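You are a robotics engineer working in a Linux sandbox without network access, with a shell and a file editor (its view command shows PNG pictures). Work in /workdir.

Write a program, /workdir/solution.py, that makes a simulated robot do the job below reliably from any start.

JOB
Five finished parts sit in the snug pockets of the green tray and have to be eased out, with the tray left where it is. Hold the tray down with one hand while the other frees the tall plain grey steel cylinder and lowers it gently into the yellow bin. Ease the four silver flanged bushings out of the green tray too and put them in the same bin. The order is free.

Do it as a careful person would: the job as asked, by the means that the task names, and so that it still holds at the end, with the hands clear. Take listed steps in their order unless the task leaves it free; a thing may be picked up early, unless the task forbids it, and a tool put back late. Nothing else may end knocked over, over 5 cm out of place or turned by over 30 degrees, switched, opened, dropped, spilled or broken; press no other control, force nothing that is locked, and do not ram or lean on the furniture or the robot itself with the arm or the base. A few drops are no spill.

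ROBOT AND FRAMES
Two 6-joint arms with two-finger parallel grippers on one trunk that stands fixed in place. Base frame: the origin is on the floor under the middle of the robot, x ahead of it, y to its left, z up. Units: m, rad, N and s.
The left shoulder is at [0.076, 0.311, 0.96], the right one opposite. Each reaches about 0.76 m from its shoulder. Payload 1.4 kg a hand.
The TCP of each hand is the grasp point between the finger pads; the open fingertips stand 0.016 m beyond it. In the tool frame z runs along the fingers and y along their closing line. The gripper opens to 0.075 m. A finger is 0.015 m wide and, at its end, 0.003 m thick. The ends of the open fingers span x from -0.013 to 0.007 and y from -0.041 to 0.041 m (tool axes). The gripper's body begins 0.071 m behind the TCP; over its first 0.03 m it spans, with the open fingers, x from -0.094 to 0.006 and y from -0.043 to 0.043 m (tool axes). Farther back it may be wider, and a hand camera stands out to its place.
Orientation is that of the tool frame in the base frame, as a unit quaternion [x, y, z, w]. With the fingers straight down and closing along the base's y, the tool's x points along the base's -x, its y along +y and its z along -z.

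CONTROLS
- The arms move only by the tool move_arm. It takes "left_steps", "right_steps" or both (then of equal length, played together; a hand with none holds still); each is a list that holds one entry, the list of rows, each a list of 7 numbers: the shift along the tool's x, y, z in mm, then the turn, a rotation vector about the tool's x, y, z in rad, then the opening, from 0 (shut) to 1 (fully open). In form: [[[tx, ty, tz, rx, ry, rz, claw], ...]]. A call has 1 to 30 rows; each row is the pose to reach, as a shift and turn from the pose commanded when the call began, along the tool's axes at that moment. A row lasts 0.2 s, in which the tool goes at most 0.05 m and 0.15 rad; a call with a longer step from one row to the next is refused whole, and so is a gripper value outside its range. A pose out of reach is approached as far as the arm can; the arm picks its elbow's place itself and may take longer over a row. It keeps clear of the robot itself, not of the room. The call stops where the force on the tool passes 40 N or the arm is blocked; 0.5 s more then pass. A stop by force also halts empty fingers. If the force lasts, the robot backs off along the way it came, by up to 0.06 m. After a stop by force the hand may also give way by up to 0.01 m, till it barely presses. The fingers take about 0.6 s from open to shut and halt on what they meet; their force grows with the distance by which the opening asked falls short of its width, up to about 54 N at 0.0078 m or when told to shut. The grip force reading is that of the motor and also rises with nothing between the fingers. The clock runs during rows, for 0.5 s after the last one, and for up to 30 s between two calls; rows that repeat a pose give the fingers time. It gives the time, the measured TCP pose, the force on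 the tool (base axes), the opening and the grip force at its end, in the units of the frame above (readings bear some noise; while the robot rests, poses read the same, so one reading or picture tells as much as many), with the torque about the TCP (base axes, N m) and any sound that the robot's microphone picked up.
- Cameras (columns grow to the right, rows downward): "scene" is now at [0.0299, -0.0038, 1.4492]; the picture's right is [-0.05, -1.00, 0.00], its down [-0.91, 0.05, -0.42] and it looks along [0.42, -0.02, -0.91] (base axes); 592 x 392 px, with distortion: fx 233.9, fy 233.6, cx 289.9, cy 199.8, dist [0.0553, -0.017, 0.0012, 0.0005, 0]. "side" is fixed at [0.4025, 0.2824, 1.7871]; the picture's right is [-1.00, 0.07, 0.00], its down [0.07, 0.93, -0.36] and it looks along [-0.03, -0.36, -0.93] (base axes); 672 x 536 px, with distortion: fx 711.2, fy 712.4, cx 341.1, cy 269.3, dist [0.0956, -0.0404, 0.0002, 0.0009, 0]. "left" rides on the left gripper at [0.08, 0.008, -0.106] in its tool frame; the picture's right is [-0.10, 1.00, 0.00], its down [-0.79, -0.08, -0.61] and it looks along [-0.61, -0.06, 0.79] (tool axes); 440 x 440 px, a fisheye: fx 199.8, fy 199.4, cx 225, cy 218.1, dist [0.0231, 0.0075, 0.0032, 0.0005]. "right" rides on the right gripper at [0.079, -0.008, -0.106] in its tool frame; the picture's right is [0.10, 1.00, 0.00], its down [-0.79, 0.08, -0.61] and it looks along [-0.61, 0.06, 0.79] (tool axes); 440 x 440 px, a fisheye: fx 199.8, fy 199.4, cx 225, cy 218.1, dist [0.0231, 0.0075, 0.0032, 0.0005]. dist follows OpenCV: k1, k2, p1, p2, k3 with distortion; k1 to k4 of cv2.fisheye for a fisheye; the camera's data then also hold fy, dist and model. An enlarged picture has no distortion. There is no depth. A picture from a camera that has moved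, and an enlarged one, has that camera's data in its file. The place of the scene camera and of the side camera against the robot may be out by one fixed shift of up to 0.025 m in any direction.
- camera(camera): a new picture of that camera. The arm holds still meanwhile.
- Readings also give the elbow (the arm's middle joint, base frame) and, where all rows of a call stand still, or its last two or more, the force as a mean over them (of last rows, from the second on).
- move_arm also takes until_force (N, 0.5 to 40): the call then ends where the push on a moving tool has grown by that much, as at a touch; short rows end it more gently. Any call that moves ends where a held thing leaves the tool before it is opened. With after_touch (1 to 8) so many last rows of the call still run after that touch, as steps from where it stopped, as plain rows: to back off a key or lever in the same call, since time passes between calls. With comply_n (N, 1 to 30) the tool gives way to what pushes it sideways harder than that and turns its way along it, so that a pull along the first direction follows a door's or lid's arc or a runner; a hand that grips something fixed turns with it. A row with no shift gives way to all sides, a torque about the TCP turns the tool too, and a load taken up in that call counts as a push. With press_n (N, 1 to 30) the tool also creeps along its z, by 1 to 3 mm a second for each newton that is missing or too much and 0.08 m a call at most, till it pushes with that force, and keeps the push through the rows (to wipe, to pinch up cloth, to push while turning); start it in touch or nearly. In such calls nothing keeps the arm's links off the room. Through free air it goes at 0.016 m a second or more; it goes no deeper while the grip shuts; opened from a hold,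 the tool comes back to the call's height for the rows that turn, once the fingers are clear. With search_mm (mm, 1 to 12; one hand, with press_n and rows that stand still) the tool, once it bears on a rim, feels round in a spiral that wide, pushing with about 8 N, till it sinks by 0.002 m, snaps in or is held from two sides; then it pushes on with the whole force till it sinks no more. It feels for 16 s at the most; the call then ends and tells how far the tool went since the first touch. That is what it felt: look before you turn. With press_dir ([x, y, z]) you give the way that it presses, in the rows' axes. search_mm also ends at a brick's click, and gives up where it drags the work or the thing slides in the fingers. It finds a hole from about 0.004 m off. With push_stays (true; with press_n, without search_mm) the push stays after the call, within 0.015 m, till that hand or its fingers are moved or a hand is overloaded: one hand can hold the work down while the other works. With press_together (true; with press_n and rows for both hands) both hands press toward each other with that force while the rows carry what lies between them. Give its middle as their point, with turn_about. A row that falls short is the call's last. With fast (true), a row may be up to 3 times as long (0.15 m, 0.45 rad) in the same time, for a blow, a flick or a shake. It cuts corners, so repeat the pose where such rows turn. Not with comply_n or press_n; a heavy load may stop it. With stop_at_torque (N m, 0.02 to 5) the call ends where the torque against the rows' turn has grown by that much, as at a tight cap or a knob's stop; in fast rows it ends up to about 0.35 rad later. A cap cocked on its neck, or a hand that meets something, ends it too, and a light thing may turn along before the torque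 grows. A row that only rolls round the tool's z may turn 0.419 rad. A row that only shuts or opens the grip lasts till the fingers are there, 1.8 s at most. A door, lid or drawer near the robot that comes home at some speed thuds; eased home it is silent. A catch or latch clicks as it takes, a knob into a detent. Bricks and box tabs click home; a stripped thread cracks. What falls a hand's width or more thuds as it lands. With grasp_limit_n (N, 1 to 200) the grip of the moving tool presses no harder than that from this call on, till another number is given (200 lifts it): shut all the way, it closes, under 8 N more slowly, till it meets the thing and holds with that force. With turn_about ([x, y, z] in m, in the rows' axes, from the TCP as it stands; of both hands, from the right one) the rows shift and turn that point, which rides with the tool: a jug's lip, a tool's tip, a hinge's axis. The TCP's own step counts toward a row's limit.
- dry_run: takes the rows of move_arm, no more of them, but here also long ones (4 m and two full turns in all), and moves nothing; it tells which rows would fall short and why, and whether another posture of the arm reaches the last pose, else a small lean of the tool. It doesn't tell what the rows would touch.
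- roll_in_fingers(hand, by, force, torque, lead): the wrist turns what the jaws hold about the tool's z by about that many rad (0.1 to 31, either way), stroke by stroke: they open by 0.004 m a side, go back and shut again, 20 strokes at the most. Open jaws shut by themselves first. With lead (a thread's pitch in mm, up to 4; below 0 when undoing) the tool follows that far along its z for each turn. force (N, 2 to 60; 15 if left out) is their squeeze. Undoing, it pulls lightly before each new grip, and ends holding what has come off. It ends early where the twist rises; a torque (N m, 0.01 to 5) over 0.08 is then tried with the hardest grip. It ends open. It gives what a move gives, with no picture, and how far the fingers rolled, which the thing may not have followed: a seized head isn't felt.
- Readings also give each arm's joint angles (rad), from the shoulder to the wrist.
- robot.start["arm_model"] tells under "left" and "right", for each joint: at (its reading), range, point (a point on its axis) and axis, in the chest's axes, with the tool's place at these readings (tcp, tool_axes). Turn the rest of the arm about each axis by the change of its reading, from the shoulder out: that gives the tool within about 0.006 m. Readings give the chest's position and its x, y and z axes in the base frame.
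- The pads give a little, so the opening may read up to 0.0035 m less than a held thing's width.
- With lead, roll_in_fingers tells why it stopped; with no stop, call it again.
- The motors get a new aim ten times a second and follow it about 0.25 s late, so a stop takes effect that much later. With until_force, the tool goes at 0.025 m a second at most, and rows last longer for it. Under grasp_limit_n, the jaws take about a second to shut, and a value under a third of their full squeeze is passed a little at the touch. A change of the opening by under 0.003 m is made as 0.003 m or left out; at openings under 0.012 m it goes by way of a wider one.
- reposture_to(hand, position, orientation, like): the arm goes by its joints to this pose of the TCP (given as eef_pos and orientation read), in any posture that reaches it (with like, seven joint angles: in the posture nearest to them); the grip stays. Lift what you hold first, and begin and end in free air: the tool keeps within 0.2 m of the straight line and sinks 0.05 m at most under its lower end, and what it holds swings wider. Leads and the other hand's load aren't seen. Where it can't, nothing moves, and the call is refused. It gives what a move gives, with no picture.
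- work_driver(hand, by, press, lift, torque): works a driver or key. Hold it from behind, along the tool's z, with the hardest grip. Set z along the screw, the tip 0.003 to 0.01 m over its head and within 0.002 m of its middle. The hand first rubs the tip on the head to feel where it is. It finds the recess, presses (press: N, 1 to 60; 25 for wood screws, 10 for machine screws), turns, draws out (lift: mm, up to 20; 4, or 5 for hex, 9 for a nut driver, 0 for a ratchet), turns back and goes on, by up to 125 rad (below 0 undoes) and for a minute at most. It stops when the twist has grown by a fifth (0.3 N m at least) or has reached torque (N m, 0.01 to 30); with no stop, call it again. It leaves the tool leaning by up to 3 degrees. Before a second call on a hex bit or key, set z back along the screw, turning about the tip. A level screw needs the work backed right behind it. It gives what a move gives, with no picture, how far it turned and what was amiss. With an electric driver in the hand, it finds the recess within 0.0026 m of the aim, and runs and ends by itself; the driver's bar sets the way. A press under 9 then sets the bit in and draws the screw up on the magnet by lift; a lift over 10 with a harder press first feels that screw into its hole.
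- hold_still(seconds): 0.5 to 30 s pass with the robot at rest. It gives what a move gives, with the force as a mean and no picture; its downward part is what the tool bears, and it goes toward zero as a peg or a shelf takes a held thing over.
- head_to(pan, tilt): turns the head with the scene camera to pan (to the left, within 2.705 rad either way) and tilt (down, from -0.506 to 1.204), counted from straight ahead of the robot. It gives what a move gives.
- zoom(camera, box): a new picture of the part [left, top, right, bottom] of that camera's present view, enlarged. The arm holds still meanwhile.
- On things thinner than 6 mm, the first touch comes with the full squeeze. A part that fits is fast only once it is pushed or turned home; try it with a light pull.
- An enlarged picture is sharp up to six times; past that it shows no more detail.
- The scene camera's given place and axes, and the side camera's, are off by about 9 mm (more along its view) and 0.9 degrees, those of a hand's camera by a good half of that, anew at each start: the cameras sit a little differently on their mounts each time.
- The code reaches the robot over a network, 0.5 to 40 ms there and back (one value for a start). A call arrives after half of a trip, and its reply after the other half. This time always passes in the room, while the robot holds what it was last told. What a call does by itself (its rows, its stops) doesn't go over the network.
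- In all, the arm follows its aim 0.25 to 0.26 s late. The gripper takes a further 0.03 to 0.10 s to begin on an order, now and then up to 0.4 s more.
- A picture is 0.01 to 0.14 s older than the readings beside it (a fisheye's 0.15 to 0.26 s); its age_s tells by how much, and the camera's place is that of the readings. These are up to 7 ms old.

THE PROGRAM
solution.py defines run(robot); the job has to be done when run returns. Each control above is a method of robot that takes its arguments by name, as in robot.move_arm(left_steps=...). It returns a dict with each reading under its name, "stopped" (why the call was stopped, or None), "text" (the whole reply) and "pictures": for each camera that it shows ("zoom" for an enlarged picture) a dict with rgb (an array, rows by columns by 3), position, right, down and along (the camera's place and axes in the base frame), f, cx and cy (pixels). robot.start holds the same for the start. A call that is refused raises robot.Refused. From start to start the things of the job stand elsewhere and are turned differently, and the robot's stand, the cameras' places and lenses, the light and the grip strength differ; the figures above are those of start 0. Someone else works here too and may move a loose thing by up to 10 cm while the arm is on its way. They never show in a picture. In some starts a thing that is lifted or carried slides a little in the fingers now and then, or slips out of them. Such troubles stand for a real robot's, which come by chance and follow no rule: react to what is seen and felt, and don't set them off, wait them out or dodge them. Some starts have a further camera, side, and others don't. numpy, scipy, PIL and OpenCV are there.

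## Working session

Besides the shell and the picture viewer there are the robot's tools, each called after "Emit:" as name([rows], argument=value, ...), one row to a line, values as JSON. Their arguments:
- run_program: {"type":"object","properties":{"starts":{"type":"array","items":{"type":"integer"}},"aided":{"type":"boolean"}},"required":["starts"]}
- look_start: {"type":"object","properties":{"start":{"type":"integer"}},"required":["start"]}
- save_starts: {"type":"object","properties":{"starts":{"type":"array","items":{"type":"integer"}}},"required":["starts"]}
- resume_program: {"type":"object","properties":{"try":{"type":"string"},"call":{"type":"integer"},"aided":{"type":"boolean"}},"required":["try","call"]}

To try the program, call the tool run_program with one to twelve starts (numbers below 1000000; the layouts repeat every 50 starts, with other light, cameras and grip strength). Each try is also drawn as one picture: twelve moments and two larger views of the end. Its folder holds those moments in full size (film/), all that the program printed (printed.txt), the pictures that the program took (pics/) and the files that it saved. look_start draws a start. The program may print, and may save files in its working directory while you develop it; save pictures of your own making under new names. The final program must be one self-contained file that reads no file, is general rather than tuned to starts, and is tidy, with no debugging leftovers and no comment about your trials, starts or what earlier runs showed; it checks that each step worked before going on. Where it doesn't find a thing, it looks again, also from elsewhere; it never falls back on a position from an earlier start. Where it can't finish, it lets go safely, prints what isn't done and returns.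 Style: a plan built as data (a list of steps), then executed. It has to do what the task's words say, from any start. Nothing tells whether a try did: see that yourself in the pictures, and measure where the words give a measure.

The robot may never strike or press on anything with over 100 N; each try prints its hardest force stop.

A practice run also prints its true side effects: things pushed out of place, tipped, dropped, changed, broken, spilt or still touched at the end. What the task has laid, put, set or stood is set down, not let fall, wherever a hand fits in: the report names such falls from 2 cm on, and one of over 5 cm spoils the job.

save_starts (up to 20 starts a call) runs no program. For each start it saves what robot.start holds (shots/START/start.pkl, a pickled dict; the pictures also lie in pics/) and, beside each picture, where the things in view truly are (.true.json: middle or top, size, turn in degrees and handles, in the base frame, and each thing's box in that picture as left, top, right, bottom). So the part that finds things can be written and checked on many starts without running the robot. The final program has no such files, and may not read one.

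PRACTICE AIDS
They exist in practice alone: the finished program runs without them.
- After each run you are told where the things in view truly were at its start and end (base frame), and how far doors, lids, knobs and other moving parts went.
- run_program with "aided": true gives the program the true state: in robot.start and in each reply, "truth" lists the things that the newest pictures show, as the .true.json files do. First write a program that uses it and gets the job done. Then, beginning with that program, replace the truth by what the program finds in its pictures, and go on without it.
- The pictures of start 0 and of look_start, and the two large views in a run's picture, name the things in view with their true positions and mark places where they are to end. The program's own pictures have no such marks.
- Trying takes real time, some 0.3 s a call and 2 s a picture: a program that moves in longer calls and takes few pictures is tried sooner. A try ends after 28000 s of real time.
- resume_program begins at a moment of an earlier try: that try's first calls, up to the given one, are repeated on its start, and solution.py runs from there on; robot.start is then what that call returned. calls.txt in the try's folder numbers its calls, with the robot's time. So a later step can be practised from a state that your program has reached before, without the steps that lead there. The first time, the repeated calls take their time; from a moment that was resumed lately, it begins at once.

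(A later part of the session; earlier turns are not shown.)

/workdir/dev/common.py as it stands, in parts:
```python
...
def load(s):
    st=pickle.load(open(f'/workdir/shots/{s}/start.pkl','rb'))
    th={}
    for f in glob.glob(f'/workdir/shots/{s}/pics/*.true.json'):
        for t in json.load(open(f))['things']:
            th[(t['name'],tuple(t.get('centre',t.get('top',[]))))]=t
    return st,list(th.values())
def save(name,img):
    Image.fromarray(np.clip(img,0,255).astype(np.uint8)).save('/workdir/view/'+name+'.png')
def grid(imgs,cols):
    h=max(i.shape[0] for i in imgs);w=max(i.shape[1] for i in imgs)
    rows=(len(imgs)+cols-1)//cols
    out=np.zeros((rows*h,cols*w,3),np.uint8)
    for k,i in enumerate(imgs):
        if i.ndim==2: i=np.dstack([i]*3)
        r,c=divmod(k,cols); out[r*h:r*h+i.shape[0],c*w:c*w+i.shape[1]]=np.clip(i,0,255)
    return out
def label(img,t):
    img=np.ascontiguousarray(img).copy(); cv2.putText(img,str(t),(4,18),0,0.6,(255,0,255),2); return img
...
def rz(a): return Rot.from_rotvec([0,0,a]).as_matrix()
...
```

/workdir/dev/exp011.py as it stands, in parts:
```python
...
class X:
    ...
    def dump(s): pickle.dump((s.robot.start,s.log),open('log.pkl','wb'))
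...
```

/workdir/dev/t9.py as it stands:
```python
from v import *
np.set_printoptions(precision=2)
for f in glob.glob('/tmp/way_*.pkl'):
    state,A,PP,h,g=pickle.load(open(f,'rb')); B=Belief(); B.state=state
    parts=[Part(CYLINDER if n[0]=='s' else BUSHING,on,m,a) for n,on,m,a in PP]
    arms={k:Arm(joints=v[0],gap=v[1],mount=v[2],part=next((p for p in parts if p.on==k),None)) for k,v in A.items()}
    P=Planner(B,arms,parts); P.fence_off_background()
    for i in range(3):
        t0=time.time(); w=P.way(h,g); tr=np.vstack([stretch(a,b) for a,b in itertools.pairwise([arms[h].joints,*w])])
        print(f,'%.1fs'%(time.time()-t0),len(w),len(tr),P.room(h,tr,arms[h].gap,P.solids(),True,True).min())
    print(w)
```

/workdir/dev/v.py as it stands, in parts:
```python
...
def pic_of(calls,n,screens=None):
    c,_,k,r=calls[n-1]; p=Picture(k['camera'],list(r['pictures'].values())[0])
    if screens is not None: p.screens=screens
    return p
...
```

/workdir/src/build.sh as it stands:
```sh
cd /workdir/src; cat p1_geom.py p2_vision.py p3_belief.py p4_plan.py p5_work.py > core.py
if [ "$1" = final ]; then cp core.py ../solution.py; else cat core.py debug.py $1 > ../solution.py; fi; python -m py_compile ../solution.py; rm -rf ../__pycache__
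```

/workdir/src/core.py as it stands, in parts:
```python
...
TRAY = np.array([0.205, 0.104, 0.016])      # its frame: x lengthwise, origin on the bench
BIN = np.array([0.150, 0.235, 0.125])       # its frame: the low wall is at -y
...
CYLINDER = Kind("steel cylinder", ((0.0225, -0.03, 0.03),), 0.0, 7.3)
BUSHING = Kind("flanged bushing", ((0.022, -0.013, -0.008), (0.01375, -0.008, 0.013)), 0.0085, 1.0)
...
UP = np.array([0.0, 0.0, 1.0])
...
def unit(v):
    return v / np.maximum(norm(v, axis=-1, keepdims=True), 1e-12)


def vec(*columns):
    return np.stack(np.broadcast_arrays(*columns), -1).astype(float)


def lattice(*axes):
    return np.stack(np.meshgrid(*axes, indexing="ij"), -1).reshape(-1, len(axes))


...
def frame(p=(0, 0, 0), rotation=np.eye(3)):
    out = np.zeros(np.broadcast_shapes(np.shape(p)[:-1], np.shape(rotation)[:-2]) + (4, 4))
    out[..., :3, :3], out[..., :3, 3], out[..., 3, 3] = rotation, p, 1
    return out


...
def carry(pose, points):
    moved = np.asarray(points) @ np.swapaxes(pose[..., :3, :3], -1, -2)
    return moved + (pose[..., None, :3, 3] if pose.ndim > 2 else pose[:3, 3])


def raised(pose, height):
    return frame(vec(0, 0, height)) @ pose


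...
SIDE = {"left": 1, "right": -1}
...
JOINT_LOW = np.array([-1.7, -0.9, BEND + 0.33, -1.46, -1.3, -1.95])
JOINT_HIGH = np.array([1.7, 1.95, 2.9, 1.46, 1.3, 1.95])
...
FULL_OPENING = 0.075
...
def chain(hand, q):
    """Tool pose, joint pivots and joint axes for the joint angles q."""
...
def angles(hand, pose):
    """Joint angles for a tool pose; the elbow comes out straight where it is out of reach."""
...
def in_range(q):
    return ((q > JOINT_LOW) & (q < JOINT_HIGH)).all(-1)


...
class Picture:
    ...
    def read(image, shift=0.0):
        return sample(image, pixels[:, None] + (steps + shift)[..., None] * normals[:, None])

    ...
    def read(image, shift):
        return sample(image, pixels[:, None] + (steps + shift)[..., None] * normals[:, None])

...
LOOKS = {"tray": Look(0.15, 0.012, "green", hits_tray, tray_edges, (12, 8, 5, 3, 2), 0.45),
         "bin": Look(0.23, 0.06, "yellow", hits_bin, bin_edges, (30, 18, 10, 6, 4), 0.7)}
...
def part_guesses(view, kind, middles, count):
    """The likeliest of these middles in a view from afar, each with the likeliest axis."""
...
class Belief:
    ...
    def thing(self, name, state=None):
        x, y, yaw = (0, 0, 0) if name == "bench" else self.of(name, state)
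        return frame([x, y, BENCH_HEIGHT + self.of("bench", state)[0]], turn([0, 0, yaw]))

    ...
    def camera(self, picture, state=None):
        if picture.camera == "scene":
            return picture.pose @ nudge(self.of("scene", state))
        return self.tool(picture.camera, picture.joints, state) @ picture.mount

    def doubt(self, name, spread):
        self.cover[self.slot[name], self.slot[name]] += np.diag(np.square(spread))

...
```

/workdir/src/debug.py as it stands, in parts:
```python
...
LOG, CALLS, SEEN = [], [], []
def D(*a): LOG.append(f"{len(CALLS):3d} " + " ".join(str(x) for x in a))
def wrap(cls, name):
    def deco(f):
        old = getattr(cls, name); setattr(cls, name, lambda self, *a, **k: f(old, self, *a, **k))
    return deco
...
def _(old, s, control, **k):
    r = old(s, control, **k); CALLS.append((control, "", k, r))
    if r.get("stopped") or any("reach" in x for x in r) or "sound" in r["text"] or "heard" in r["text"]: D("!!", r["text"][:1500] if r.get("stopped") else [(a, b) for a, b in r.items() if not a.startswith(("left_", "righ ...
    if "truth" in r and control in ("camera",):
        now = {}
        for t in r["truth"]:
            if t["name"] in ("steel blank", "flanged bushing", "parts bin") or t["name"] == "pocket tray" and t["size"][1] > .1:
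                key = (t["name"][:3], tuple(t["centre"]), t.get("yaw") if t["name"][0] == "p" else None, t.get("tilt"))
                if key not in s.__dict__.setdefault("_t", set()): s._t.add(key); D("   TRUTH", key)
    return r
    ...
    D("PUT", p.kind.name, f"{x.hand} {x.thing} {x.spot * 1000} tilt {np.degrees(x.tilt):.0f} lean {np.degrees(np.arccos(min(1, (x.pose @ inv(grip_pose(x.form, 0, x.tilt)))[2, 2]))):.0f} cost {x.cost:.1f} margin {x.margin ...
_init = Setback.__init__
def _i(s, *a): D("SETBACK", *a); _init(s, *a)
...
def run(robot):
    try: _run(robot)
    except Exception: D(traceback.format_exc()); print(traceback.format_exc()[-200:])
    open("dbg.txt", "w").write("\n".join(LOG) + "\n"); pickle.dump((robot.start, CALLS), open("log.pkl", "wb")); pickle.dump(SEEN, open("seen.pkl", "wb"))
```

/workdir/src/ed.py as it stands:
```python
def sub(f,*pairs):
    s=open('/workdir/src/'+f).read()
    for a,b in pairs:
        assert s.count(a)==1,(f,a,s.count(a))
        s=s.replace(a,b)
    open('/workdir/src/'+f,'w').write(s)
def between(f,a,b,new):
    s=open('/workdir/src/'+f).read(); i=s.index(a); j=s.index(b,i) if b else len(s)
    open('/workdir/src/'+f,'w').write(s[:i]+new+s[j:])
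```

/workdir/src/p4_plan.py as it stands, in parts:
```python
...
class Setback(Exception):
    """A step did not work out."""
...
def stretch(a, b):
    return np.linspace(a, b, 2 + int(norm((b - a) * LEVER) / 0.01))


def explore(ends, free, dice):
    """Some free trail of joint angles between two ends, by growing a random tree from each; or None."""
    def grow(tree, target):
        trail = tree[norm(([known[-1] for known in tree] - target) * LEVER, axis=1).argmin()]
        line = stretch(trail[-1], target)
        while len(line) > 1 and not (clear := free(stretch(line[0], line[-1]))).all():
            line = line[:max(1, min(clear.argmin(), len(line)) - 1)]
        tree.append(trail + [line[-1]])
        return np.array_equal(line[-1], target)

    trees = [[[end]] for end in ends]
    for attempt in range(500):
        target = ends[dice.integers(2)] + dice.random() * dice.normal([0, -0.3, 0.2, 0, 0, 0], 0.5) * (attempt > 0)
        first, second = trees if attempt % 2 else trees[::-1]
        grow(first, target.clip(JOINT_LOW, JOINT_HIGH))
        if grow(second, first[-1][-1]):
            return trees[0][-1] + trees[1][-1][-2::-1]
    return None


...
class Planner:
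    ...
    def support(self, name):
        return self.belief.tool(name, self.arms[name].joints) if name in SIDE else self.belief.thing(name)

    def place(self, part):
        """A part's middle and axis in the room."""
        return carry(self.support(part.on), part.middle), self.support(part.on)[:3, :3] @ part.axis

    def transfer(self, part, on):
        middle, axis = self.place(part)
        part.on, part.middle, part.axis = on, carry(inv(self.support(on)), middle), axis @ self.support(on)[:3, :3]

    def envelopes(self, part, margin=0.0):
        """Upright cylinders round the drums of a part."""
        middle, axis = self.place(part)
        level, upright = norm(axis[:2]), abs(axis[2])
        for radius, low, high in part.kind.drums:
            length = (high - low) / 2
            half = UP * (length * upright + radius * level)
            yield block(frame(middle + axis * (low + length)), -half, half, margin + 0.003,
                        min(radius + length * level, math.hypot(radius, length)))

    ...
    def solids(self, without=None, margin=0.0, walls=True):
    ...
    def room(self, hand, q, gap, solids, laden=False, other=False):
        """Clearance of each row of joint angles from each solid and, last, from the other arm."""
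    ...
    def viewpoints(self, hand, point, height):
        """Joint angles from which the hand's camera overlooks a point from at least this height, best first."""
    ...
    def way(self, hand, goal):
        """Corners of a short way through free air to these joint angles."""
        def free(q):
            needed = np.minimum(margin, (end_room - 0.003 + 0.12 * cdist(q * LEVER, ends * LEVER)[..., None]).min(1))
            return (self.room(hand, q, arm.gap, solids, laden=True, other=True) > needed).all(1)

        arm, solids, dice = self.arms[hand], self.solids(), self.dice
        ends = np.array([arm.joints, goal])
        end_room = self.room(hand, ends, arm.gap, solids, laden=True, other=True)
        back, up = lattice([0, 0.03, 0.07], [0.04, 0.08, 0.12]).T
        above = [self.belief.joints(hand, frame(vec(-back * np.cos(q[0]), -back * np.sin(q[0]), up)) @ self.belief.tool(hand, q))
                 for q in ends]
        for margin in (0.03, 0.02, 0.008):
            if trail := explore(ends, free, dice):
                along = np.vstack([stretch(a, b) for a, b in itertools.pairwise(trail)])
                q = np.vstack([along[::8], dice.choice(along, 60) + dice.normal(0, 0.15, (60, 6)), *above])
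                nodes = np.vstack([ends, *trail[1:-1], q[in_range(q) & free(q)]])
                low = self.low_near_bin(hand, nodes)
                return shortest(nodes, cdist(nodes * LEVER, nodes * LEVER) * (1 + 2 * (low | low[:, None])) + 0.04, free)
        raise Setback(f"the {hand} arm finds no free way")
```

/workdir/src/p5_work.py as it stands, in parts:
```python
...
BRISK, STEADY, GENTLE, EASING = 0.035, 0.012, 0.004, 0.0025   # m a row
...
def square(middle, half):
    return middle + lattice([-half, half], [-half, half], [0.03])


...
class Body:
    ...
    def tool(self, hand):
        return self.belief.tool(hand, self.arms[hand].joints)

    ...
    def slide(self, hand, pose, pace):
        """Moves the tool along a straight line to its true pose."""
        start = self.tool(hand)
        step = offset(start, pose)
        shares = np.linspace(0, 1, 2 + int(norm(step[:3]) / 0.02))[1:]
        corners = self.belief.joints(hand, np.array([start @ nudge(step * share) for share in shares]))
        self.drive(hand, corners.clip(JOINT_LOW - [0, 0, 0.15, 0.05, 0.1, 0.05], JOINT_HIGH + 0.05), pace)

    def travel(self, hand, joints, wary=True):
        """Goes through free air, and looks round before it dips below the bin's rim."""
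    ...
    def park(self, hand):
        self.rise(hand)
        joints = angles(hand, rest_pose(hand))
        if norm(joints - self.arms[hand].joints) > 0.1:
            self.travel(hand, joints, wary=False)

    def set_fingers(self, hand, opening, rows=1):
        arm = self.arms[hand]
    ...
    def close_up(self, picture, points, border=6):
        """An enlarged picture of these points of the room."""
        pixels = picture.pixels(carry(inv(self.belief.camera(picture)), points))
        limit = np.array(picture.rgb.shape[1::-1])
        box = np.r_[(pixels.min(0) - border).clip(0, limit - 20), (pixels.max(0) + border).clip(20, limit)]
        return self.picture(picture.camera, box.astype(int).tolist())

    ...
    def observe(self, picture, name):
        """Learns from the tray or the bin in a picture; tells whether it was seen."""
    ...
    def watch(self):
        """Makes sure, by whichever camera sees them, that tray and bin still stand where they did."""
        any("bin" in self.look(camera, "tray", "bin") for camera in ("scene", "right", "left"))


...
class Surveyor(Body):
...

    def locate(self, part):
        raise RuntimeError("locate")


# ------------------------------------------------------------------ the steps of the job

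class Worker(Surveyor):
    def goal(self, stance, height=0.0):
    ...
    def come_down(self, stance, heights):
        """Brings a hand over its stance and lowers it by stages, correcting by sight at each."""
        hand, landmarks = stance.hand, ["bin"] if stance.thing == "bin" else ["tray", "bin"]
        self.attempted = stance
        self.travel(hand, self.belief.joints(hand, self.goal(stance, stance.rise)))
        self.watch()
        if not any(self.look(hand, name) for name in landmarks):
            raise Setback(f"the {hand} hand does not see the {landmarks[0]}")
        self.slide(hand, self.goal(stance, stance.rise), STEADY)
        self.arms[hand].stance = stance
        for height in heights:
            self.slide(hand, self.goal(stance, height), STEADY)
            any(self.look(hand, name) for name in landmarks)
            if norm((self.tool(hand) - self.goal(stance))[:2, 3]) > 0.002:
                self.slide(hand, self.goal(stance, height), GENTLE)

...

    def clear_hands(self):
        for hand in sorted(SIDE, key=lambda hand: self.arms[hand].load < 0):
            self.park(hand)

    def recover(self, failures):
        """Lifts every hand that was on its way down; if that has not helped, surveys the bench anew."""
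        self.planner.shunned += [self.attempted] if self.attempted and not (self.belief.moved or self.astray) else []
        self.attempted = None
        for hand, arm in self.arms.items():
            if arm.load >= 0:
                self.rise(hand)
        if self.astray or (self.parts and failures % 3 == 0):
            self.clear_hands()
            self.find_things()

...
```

```bash
cd /workdir/src; cat > /tmp/e.py <<'E'
from ed import *
sub('p4_plan.py',('def explore(ends, free, dice):','def explore(ends, targets, free):'),('by growing a random tree from each; or None','by growing a tree from each toward the targets; or None'),
('''    for attempt in range(500):
        target = ends[dice.integers(2)] + dice.random() * dice.normal([0, -0.3, 0.2, 0, 0, 0], 0.5) * (attempt > 0)
        first, second = trees if attempt % 2 else trees[::-1]
        grow(first, target.clip(JOINT_LOW, JOINT_HIGH))
''','''    for target, (first, second) in itertools.product([ends[0], *targets], (trees, trees[::-1])):
        grow(first, target)
'''))
between('p4_plan.py','''        back, up = lattice([0, 0.03''','''                nodes = np.vstack([ends, *trail''','''        near = dice.choice(ends, 500)
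        shifts = dice.random((500, 1)) * (dice.normal(0.1 * UP, 0.08, (500, 3)) - 0.15 * vec(np.cos(near[:, 0]), np.sin(near[:, 0]), 0))
        targets = angles(hand, frame(shifts) @ chain(hand, near)[0]) + dice.random((500, 1)) ** 2 * dice.normal(0, 0.5, (500, 6))
        for margin in (0.03, 0.02, 0.008):
            if trail := explore(ends, targets.clip(JOINT_LOW, JOINT_HIGH), free):
                along = np.vstack([stretch(a, b) for a, b in itertools.pairwise(trail)])
                above = angles(hand, raised(chain(hand, ends)[0][:, None], np.array([0.04, 0.08, 0.12])))
                q = np.vstack([along[::8], dice.choice(along, 40) + dice.normal(0, 0.15, (40, 6)), targets[:30], *above])
''')
sub('p5_work.py',('''        self.arms[hand].stance = stance
        for height in heights:''','''        self.arms[hand].stance = stance
        self.belief.doubt("tray", np.array([0.0007, 0.0007, 0.005]) * (stance.thing == "tray"))
        for height in heights:'''),
('''            self.travel(hand, joints, wary=False)

    def set_fingers''','''            self.travel(hand, joints, wary=False)

    def set_fingers'''))
E
PYTHONPATH=. python /tmp/e.py; bash build.sh; cd ../dev; python t9.py
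```

```text
/tmp/way_024_start23.pkl 19.9s 6 196 0.020224002323341317
/tmp/way_024_start23.pkl 14.0s 5 193 0.020837451939540202
/tmp/way_024_start23.pkl 15.8s 5 192 0.020414485432720286
[[ 1.17  1.08  1.28 -0.27 -0.41 -0.61]
 [ 1.13  0.98  1.49 -0.24 -0.44 -0.54]
 [ 1.1   0.62  1.83 -0.23 -0.42 -0.46]
 [ 1.02  0.29  2.24 -0.42 -0.4  -0.61]
 [-0.84 -0.05  1.71  1.48  0.   -0.04]]
/tmp/way_024_start12.pkl 0.4s 3 82 0.017142195705325207
/tmp/way_024_start12.pkl 0.7s 3 70 0.017142195705325207
/tmp/way_024_start12.pkl 0.3s 2 78 0.017142195705325207
[[ 0.32 -0.13  2.12  1.33  0.31 -0.58]
 [ 0.06  0.65  1.71  1.12 -0.1  -0.26]]
```

```bash
cd /workdir/src; cat > /tmp/e.py <<'E'
from ed import *
between('p5_work.py','    def locate(self','\n\n# ------------------------------------------------------------------ the steps','''    def hand_views(self, point):
        """Enlarged pictures of a point from each hand that gets over it, with the poses of their cameras."""
        for hand in SIDE:
            self.set_fingers(hand, FULL_OPENING)
            for joints in self.planner.viewpoints(hand, point, 0.12)[:1]:
                self.travel(hand, joints)
                picture = self.picture(hand)
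                any(self.observe(picture, name) for name in LOOKS)
                view = self.close_up(picture, square(point - 0.03 * UP, 0.07))
                yield view, self.belief.camera(view)
                self.park(hand)

    def locate(self, part):
        """Searches for a part from where it last was outward: with the head, then closely with the hands."""
        self.clear_hands()
        self.watch()
        last = carry(self.belief.thing("bench"), self.planner.place(part)[0] * [1, 1, 0])
        others = [self.planner.place(other)[0] for other in self.parts if other is not part]
        for tile in sorted(lattice(*[[-0.18, 0, 0.18]] * 2, [0]), key=norm):
            picture = self.close_up(self.overview, square(last + tile, 0.14))
            view = picture, self.belief.camera(picture)
            middles = last + tile + lattice(*[np.linspace(-0.1, 0.1, 101)] * 2, [0.025])
            middles = middles[cdist(middles, others).min(1) > 0.025]
            hunches = [refine_part([view], part.kind, *guess, 0.002 * np.eye(3), 0.2) for guess in part_guesses(view, part.kind, middles, 8)]
            score, middle, axis = max(hunches, key=lambda hunch: hunch[0])
            if score < 0.3:
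                continue
            views = [view, *self.hand_views(middle)]
            depths = np.vstack([0.003 * np.eye(3), 0.01 * unit(middle - view[1][:3, 3])])
            score, middle, axis = max((refine_part(views, part.kind, m, a, depths, 0.25) for _, m, a in hunches if norm(m - middle) < 0.04),
                                      key=lambda fit: fit[0])
            if score > 0.3:
                return self.planner.lay(part, middle, axis)
        raise Setback(f"the {part.kind.name} is not to be seen")
''')
between('p5_work.py','    def clear_hands','    def recover','')
sub('p5_work.py',('    def set_fingers','''    def clear_hands(self):
        for hand in sorted(SIDE, key=lambda hand: self.arms[hand].load < 0):
            self.park(hand)

    def set_fingers'''))
sub('p4_plan.py',('    def envelopes','''    def lay(self, part, middle, axis):
        """Notes where in the room a part has been found."""
        part.on, part.middle, part.axis, part.lost = "bench", carry(inv(self.support("bench")), middle), axis, False
        for name, half in (("tray", TRAY / 2 + 0.01), ("bin", BIN / 2)):
            if (np.abs(carry(inv(self.support(name)), middle)) < half)[:2].all():
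                self.transfer(part, name)

    def envelopes'''))
sub('debug.py',('_init = Setback','''LOC = []
_refine = refine_part
def refine_part(views, *a):
    out = _refine(views, *a); D("   refine", len(views), "%.2f" % out[0], out[1] * 1000, (out[2] * 100).round())
    if not LOC or LOC[-1]["views"][-1][0] != views[-1][0].n:
        s = WORKER[0]; LOC.append(dict(views=[(p.n, c, p.screens) for p, c in views], kind=a[0].name, tray=s.belief.thing("tray"), bin=s.belief.thing("bin"), parts=[(p.kind.name, p.on, *s.planner.place(p), p.lost) for p in s.parts]))
    return out
WORKER = []
@wrap(Body, "__init__")
def _(old, s, r): old(s, r); WORKER.append(s)
@wrap(Planner, "lay")
def _(old, s, p, m, a): old(s, p, m, a); D("FOUND", p.kind.name, p.on, m * 1000, p.middle * 1000, "tilt %.0f" % np.degrees(np.arccos(a[2])), "tray", s.belief.thing("tray")[:3, 3] * 1000)
_init = Setback'''),('pickle.dump(SEEN, open("seen.pkl", "wb"))','pickle.dump(SEEN, open("seen.pkl", "wb")); pickle.dump(LOC, open("loc.pkl", "wb"))'),
('control in ("camera",)','control in ("camera", "zoom")'))
E
PYTHONPATH=. python /tmp/e.py; cat > drops.py <<'E'

DICE = np.random.default_rng(); DROPS = {}
@wrap(Worker, "pick")
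def _(old, s, part, x):
    old(s, part, x); DROPS[part] = n = DROPS.get(part, 0) + 1
    if n == 1 or n == 2 and DICE.random() < .3:
        h = x.hand; d = DICE.normal(0, .012 if DICE.random() < .5 else .03, 3) * [1, 1, 0]
        T = frame(d) @ s.tool(h)
        if s.planner.room(h, s.belief.joints(h, T), .06, s.planner.solids(), True, True).min() > .005 and in_range(s.belief.joints(h, T)): s.slide(h, T, STEADY)
        D("INJECT"); s.set_fingers(h, x.form.opening, 3); s.slide(h, raised(s.tool(h), .03), STEADY); s.set_fingers(h, 0.0, 3)
E
bash build.sh drops.py
```

```text
(no output)
```

Emit:
run_program(starts=[0,25], aided=true)

```text
start 0: the program ran to its end; ended at 1092 s after 531 calls; force stops 0; side effects: none; picture: runs/025_start0/film.png
truly, at the start (base frame, m): pocket tray middle [0.485, 0.08, 0.723], turned -90.0 degrees; steel blank middle [0.46, 0.004, 0.749], turned -90.0 degrees; parts bin middle [0.461, -0.185, 0.777], turned -27.0 degrees; flanged bushing middle [0.46, 0.105, 0.732], turned -90.0 degrees; flanged bushing middle [0.51, 0.105, 0.732], turned -90.0 degrees; flanged bushing middle [0.51, 0.055, 0.732], turned -90.0 degrees; flanged bushing middle [0.51, 0.156, 0.732], turned -90.0 degrees
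truly, at the end (base frame, m): pocket tray middle [0.485, 0.079, 0.723], turned -90.0 degrees; steel blank middle [0.427, -0.258, 0.749], turned -108.0 degrees; parts bin middle [0.461, -0.185, 0.777], turned -27.0 degrees; flanged bushing middle [0.417, -0.181, 0.732], turned -162.0 degrees; flanged bushing middle [0.508, -0.186, 0.732], turned -91.0 degrees; flanged bushing middle [0.44, -0.138, 0.732], turned -126.0 degrees; flanged bushing middle [0.517, -0.134, 0.732], turned -139.0 degrees
truly, parts that move: bench scale tare button slides from 0 (shut) to 2 (open) mm: -0 at the start, -0 to -0 on the way, -0 at the end; gauge lifting lever turns from 0 (shut) to 60 (open) degrees: 0 at the start, 0 to 0 on the way, 0 at the end; gauge power button slides from 0 (shut) to 3 (open) mm: -0 at the start, -0 to -0 on the way, -0 at the end; gauge plunger slides from 0 (shut) to 21 (open) mm: -0 at the start, -0 to -0 on the way, -0 at the end
put part 1 of 5 into the bin: the steel cylinder slipped out of the right hand
put part 2 of 5 into the bin: the flanged bushing slipped out of the right hand
put part 3 of 5 into the bin: the flanged bushing slipped out of the right hand
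put part 4 of 5 into the bin: the flanged bushing slipped out of the right hand
put part 4 of 5 into the bin: the flanged bushing slipped out of the right hand
put part 4 of 5 into the bin: the bin has been moved
put part 4 of 5 into the bin: the right hand does not see the bin
put part 5 of 5 into the bin: the flanged bushing slipped out of the right hand
All five parts are in the bin.

start 25: the program ran to its end; ended at 1025 s after 511 calls; force stops 0; side effects: bushing was dropped, not set down; flanged bushing was let fall 6 cm into its place; picture: runs/025_start25/film.png
truly, at the start (base frame, m): pocket tray middle [0.42, 0.08, 0.723], turned -90.0 degrees; steel blank middle [0.395, 0.004, 0.749], turned -90.0 degrees; parts bin middle [0.416, -0.205, 0.777], turned 172.0 degrees; flanged bushing middle [0.395, 0.105, 0.732], turned -90.0 degrees; flanged bushing middle [0.445, 0.105, 0.732], turned -90.0 degrees; flanged bushing middle [0.445, 0.055, 0.732], turned -90.0 degrees; flanged bushing middle [0.445, 0.156, 0.732], turned -90.0 degrees
truly, at the end (base frame, m): pocket tray middle [0.419, 0.08, 0.723], turned -90.0 degrees; steel blank middle [0.412, -0.272, 0.749], turned 32.0 degrees; parts bin middle [0.416, -0.205, 0.777], turned 172.0 degrees; flanged bushing middle [0.442, -0.18, 0.732], turned -115.0 degrees; flanged bushing middle [0.396, -0.204, 0.732], turned -145.0 degrees; flanged bushing middle [0.388, -0.15, 0.732], turned -38.0 degrees; flanged bushing middle [0.392, 0.105, 0.732], turned -84.0 degrees
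truly, parts that move: bench scale tare button slides from 0 (shut) to 2 (open) mm: -0 at the start, -0 to -0 on the way, -0 at the end; gauge lifting lever turns from 0 (shut) to 60 (open) degrees: 0 at the start, 0 to 0 on the way, 0 at the end; gauge power button slides from 0 (shut) to 3 (open) mm: -0 at the start, -0 to -0 on the way, -0 at the end; gauge plunger slides from 0 (shut) to 21 (open) mm: -0 at the start, -0 to -0 on the way, -0 at the end
put part 1 of 5 into the bin: the steel cylinder slipped out of the right hand
put part 2 of 5 into the bin: the flanged bushing slipped out of the right hand
put part 3 of 5 into the bin: the flanged bushing slipped out of the left hand
put part 4 of 5 into the bin: the flanged bushing slipped out of the right hand
put part 4 of 5 into the bin: the flanged bushing slipped out of the right hand
put part 5 of 5 into the bin: the flanged bushing slipped out of the left hand
put part 5 of 5 into the bin: no hand can take a part on toward the bin
put part 5 of 5 into the bin: no hand can take a part on toward the bin
put part 5 of 5 into the bin: no hand can take a part on toward the bin
put part 5 of 5 into the bin: no hand can take a part on toward the bin
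put part 5 of 5 into the bin: no hand can take a part on toward the bin
put part 5 of 5 into the bin: no hand can take a part on toward the bin
put part 5 of 5 into the bin: no hand can take a part on toward the bin
Not done: put part 5 of 5 into the bin; take the hands clear
A flanged bushing is not in the bin.
```

```bash
cd /workdir/dev; cat > loc.py <<'E'
from v import *
def cases(run):
    d=f'/workdir/runs/{run}'; calls=pickle.load(open(d+'/log.pkl','rb'))[1]; out=[]
    for e in pickle.load(open(d+'/loc.pkl','rb')):
        views=[(pic_of(calls,n,s),c) for n,c,s in e['views']]; kind=CYLINDER if e['kind'][0]=='s' else BUSHING
        th={}
        for n in [e['views'][0][0]-1]+[v[0] for v in e['views']]:
            for t in calls[n-1][3].get('truth',[]): th[t['name'],tuple(t.get('centre',()))]=t
        th=list(th.values()); t=thing(th,'pocket tray'); T=frame([*t['centre'][:2],.715],rz(np.radians(t['yaw'])))
        if (inv(T)@e['tray'])[0,0]<0: T=T@frame(rotation=rz(np.pi))
        M=e['tray']@inv(T); others=[p[2] for p in e['parts'] if not p[4]]
        c=[(carry(M,t['centre']),t.get('tilt')) for t in th if t['name']==('steel blank' if kind is CYLINDER else 'flanged bushing')]
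        m,tilt=max(c,key=lambda x:norm(others-x[0],axis=1).min())
        out.append(dict(e,run=run,n=e['views'][0][0],views=views,kind=kind,true=m,tilt=tilt))
    return out
if __name__=='__main__':
    ims=[]
    for run in sys.argv[1:]:
        L=open(f'/workdir/runs/{run}/dbg.txt').read().split('\n')
        for c in cases(run):
            if len(c['views'])<2: continue
            f=next((l for l in L if 'FOUND' in l and int(l.split()[0])>c['n']),'')
            sc=[l.split()[3] for l in L if 'refine' in l and l.split()[0]==f.split()[0]]
            print(run,c['n'],'true',(c['true']*1000).round(),c['tilt'],'|',f[9:].split('tray [')[0] if 0 else f[9:-28],sc)
            ims+=[label(cv2.resize(p.data['rgb'],(250,250),interpolation=cv2.INTER_AREA),c['n']) for p,_ in (c['views']+c['views'][-1:])[:3]]
    save('a',grid(ims,6))
E
python loc.py 025_start0 025_start25; grep -B8 -A14 "bin has been moved" ../runs/025_start0/dbg.txt | grep -v TRUTH | cut -c1-160
```

```text
025_start0 67 true [413.   2. 745.] 0 |  steel cylinder bench [412.3   2.2 743.3] [412.3   2.2  28.7] til ['0.67', '0.67', '0.67', '0.67']
025_start0 147 true [456.  19. 744.] 1 |  flanged bushing tray [457.2  20.4 743.5] [-55.1  30.6  28.6] til ['0.70', '0.60']
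025_start0 228 true [462. 100. 732.] 0 |  flanged bushing tray [463.6 100.8 732.3] [25.7 24.6 17.1] til ['0.67']
025_start0 304 true [513.  99. 737.] 16 |  flanged bushing tray [513.4  99.  738.4] [ 24.1 -25.4  23.5] tilt ['0.52', '0.22', '0.26', '0.26']
025_start0 351 true [512. 101. 738.] 16 |  flanged bushing tray [513.1 101.4 738.7] [ 27.  -24.7  23.6] tilt ['0.55', '0.18', '0.32', '0.23']
025_start0 468 true [513.  98. 738.] 17 |  flanged bushing tray [512.8  98.  737.9] [ 23.2 -24.   22.9] tilt ['0.59', '0.39', '0.39', '0.24', '0.39', '0.56']
025_start25 63 true [416.  -3. 760.] 0 |  steel cylinder tray [416.8  -1.9 760.2] [-77.3  -0.2  46.4] til ['0.75', '0.39', '0.17']
025_start25 157 true [443.  57. 738.] 20 |  flanged bushing tray [444.5  58.2 738.6] [-17.1 -27.2  24.2] tilt ['0.60']
025_start25 250 true [396. 103. 738.] 17 |  flanged bushing tray [396.1 103.7 737.4] [28.  21.4 22.8] tilt ['0.67', '0.51', '0.52', '0.52', '0.36', '0.51', '0.35']
025_start25 348 true [416. 106. 744.] 0 |  flanged bushing tray [416.1 106.  743.6] [30.2  1.1 29.1] til ['0.57', '0.34']
025_start25 397 true [440. 101. 738.] 16 |  flanged bushing tray [441.1 102.2 737.9] [ 26.8 -24.6  23.4] tilt ['0.52', '0.28']
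025_start25 484 true [390. 101. 732.] 0 |  flanged bushing bench [314.8 155.6 692.1] [314.8 155.6 -22.5] tilt ['0.54', '0.53', '0.54', '0.55', '0.54']
397   slide right z 182.2 err [-1.   0.  -2.5] defl [ -1. -10.  -6. -12.   2.   1.] F [0.2, 0.4, -2.1] gap 0.0269
398   slide right z 117.2 err [-1.2  0.2 -1.5] defl [ -2.  -8.  -3. -16.   2.   0.] F [2.6, 1.1, -1.5] gap 0.0269
399    learn right bin True 71 0.90 news [-0.6  0.5 -0. ] left [-0.3 -0.  -0. ] thing [0. 0. 0.]
400   slide right z 65.2 err [-2.9 -0.  -1.7] defl [ -1.  -4. -13.  -7.   1.  -4.] F [-1.6, 0.1, -1.0] gap 0.0269
401    learn right bin False 64 0.62 news [-143.2    6.1    0.1] left [-143.2    6.1    0.1] thing [0. 0. 0.]
401    learn right bin True 64 0.62 news [-0.2 -0.6  0.1] left [-0.4  0.2  0. ] thing [0.3 0.8 0. ]
401 SETBACK the bin has been moved
402   slide right z 182.2 err [-0.6 -0.1 -2. ] defl [ 1. -7. -9. -6. -2. -0.] F [1.5, -0.3, 0.0] gap 0.0269
404  travel right t 827.8 err [ 0.9 -0.6 -0.7] gap 0.0267
405   slide left z 78.6 err [-0.   0.2 -1.7] defl [-1. -5. -3.  8.  2.  1.] F [1.6, -0.9, -1.3] gap 0.0
406  travel left t 835.5 err [ 0.2 -1.4 -0.6] gap 0.0
409    learn scene tray True 194 0.98 news [-0.7  5.3 -4.8] left [-1.   3.2 -3. ] thing [ 1.9 -0.   0. ]
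410    learn scene bin True 144 0.94 news [21.7 -3.2 14.1] left [18.9 -4.4 12.4] thing [-2.5  1.2 -0. ]
411    learn scene tray True 191 0.96 news [-4.6  4.5 -5.4] left [-4.4  3.9 -4.9] thing [0.6 0.  0. ]
411    learn scene bin True 128 0.83 news [15.8 -0.9 11.7] left [15.4 -1.1 11. ] thing [-0.4 -0.  -0. ]
413  travel right t 848.9 err [-1.5 -1.8 -2. ] gap 0.0269
414    learn scene tray True 192 0.97 news [-4.6  4.3 -5.4] left [-4.7  3.9 -5.1] thing [ 0.4 -0.1  0. ]
414    learn scene bin True 133 0.99 news [11.2 -2.1  6.7] left [10.7 -1.7  6.6] thing [-0.2  0.4 -0. ]
415    NOT SEEN right bin
```

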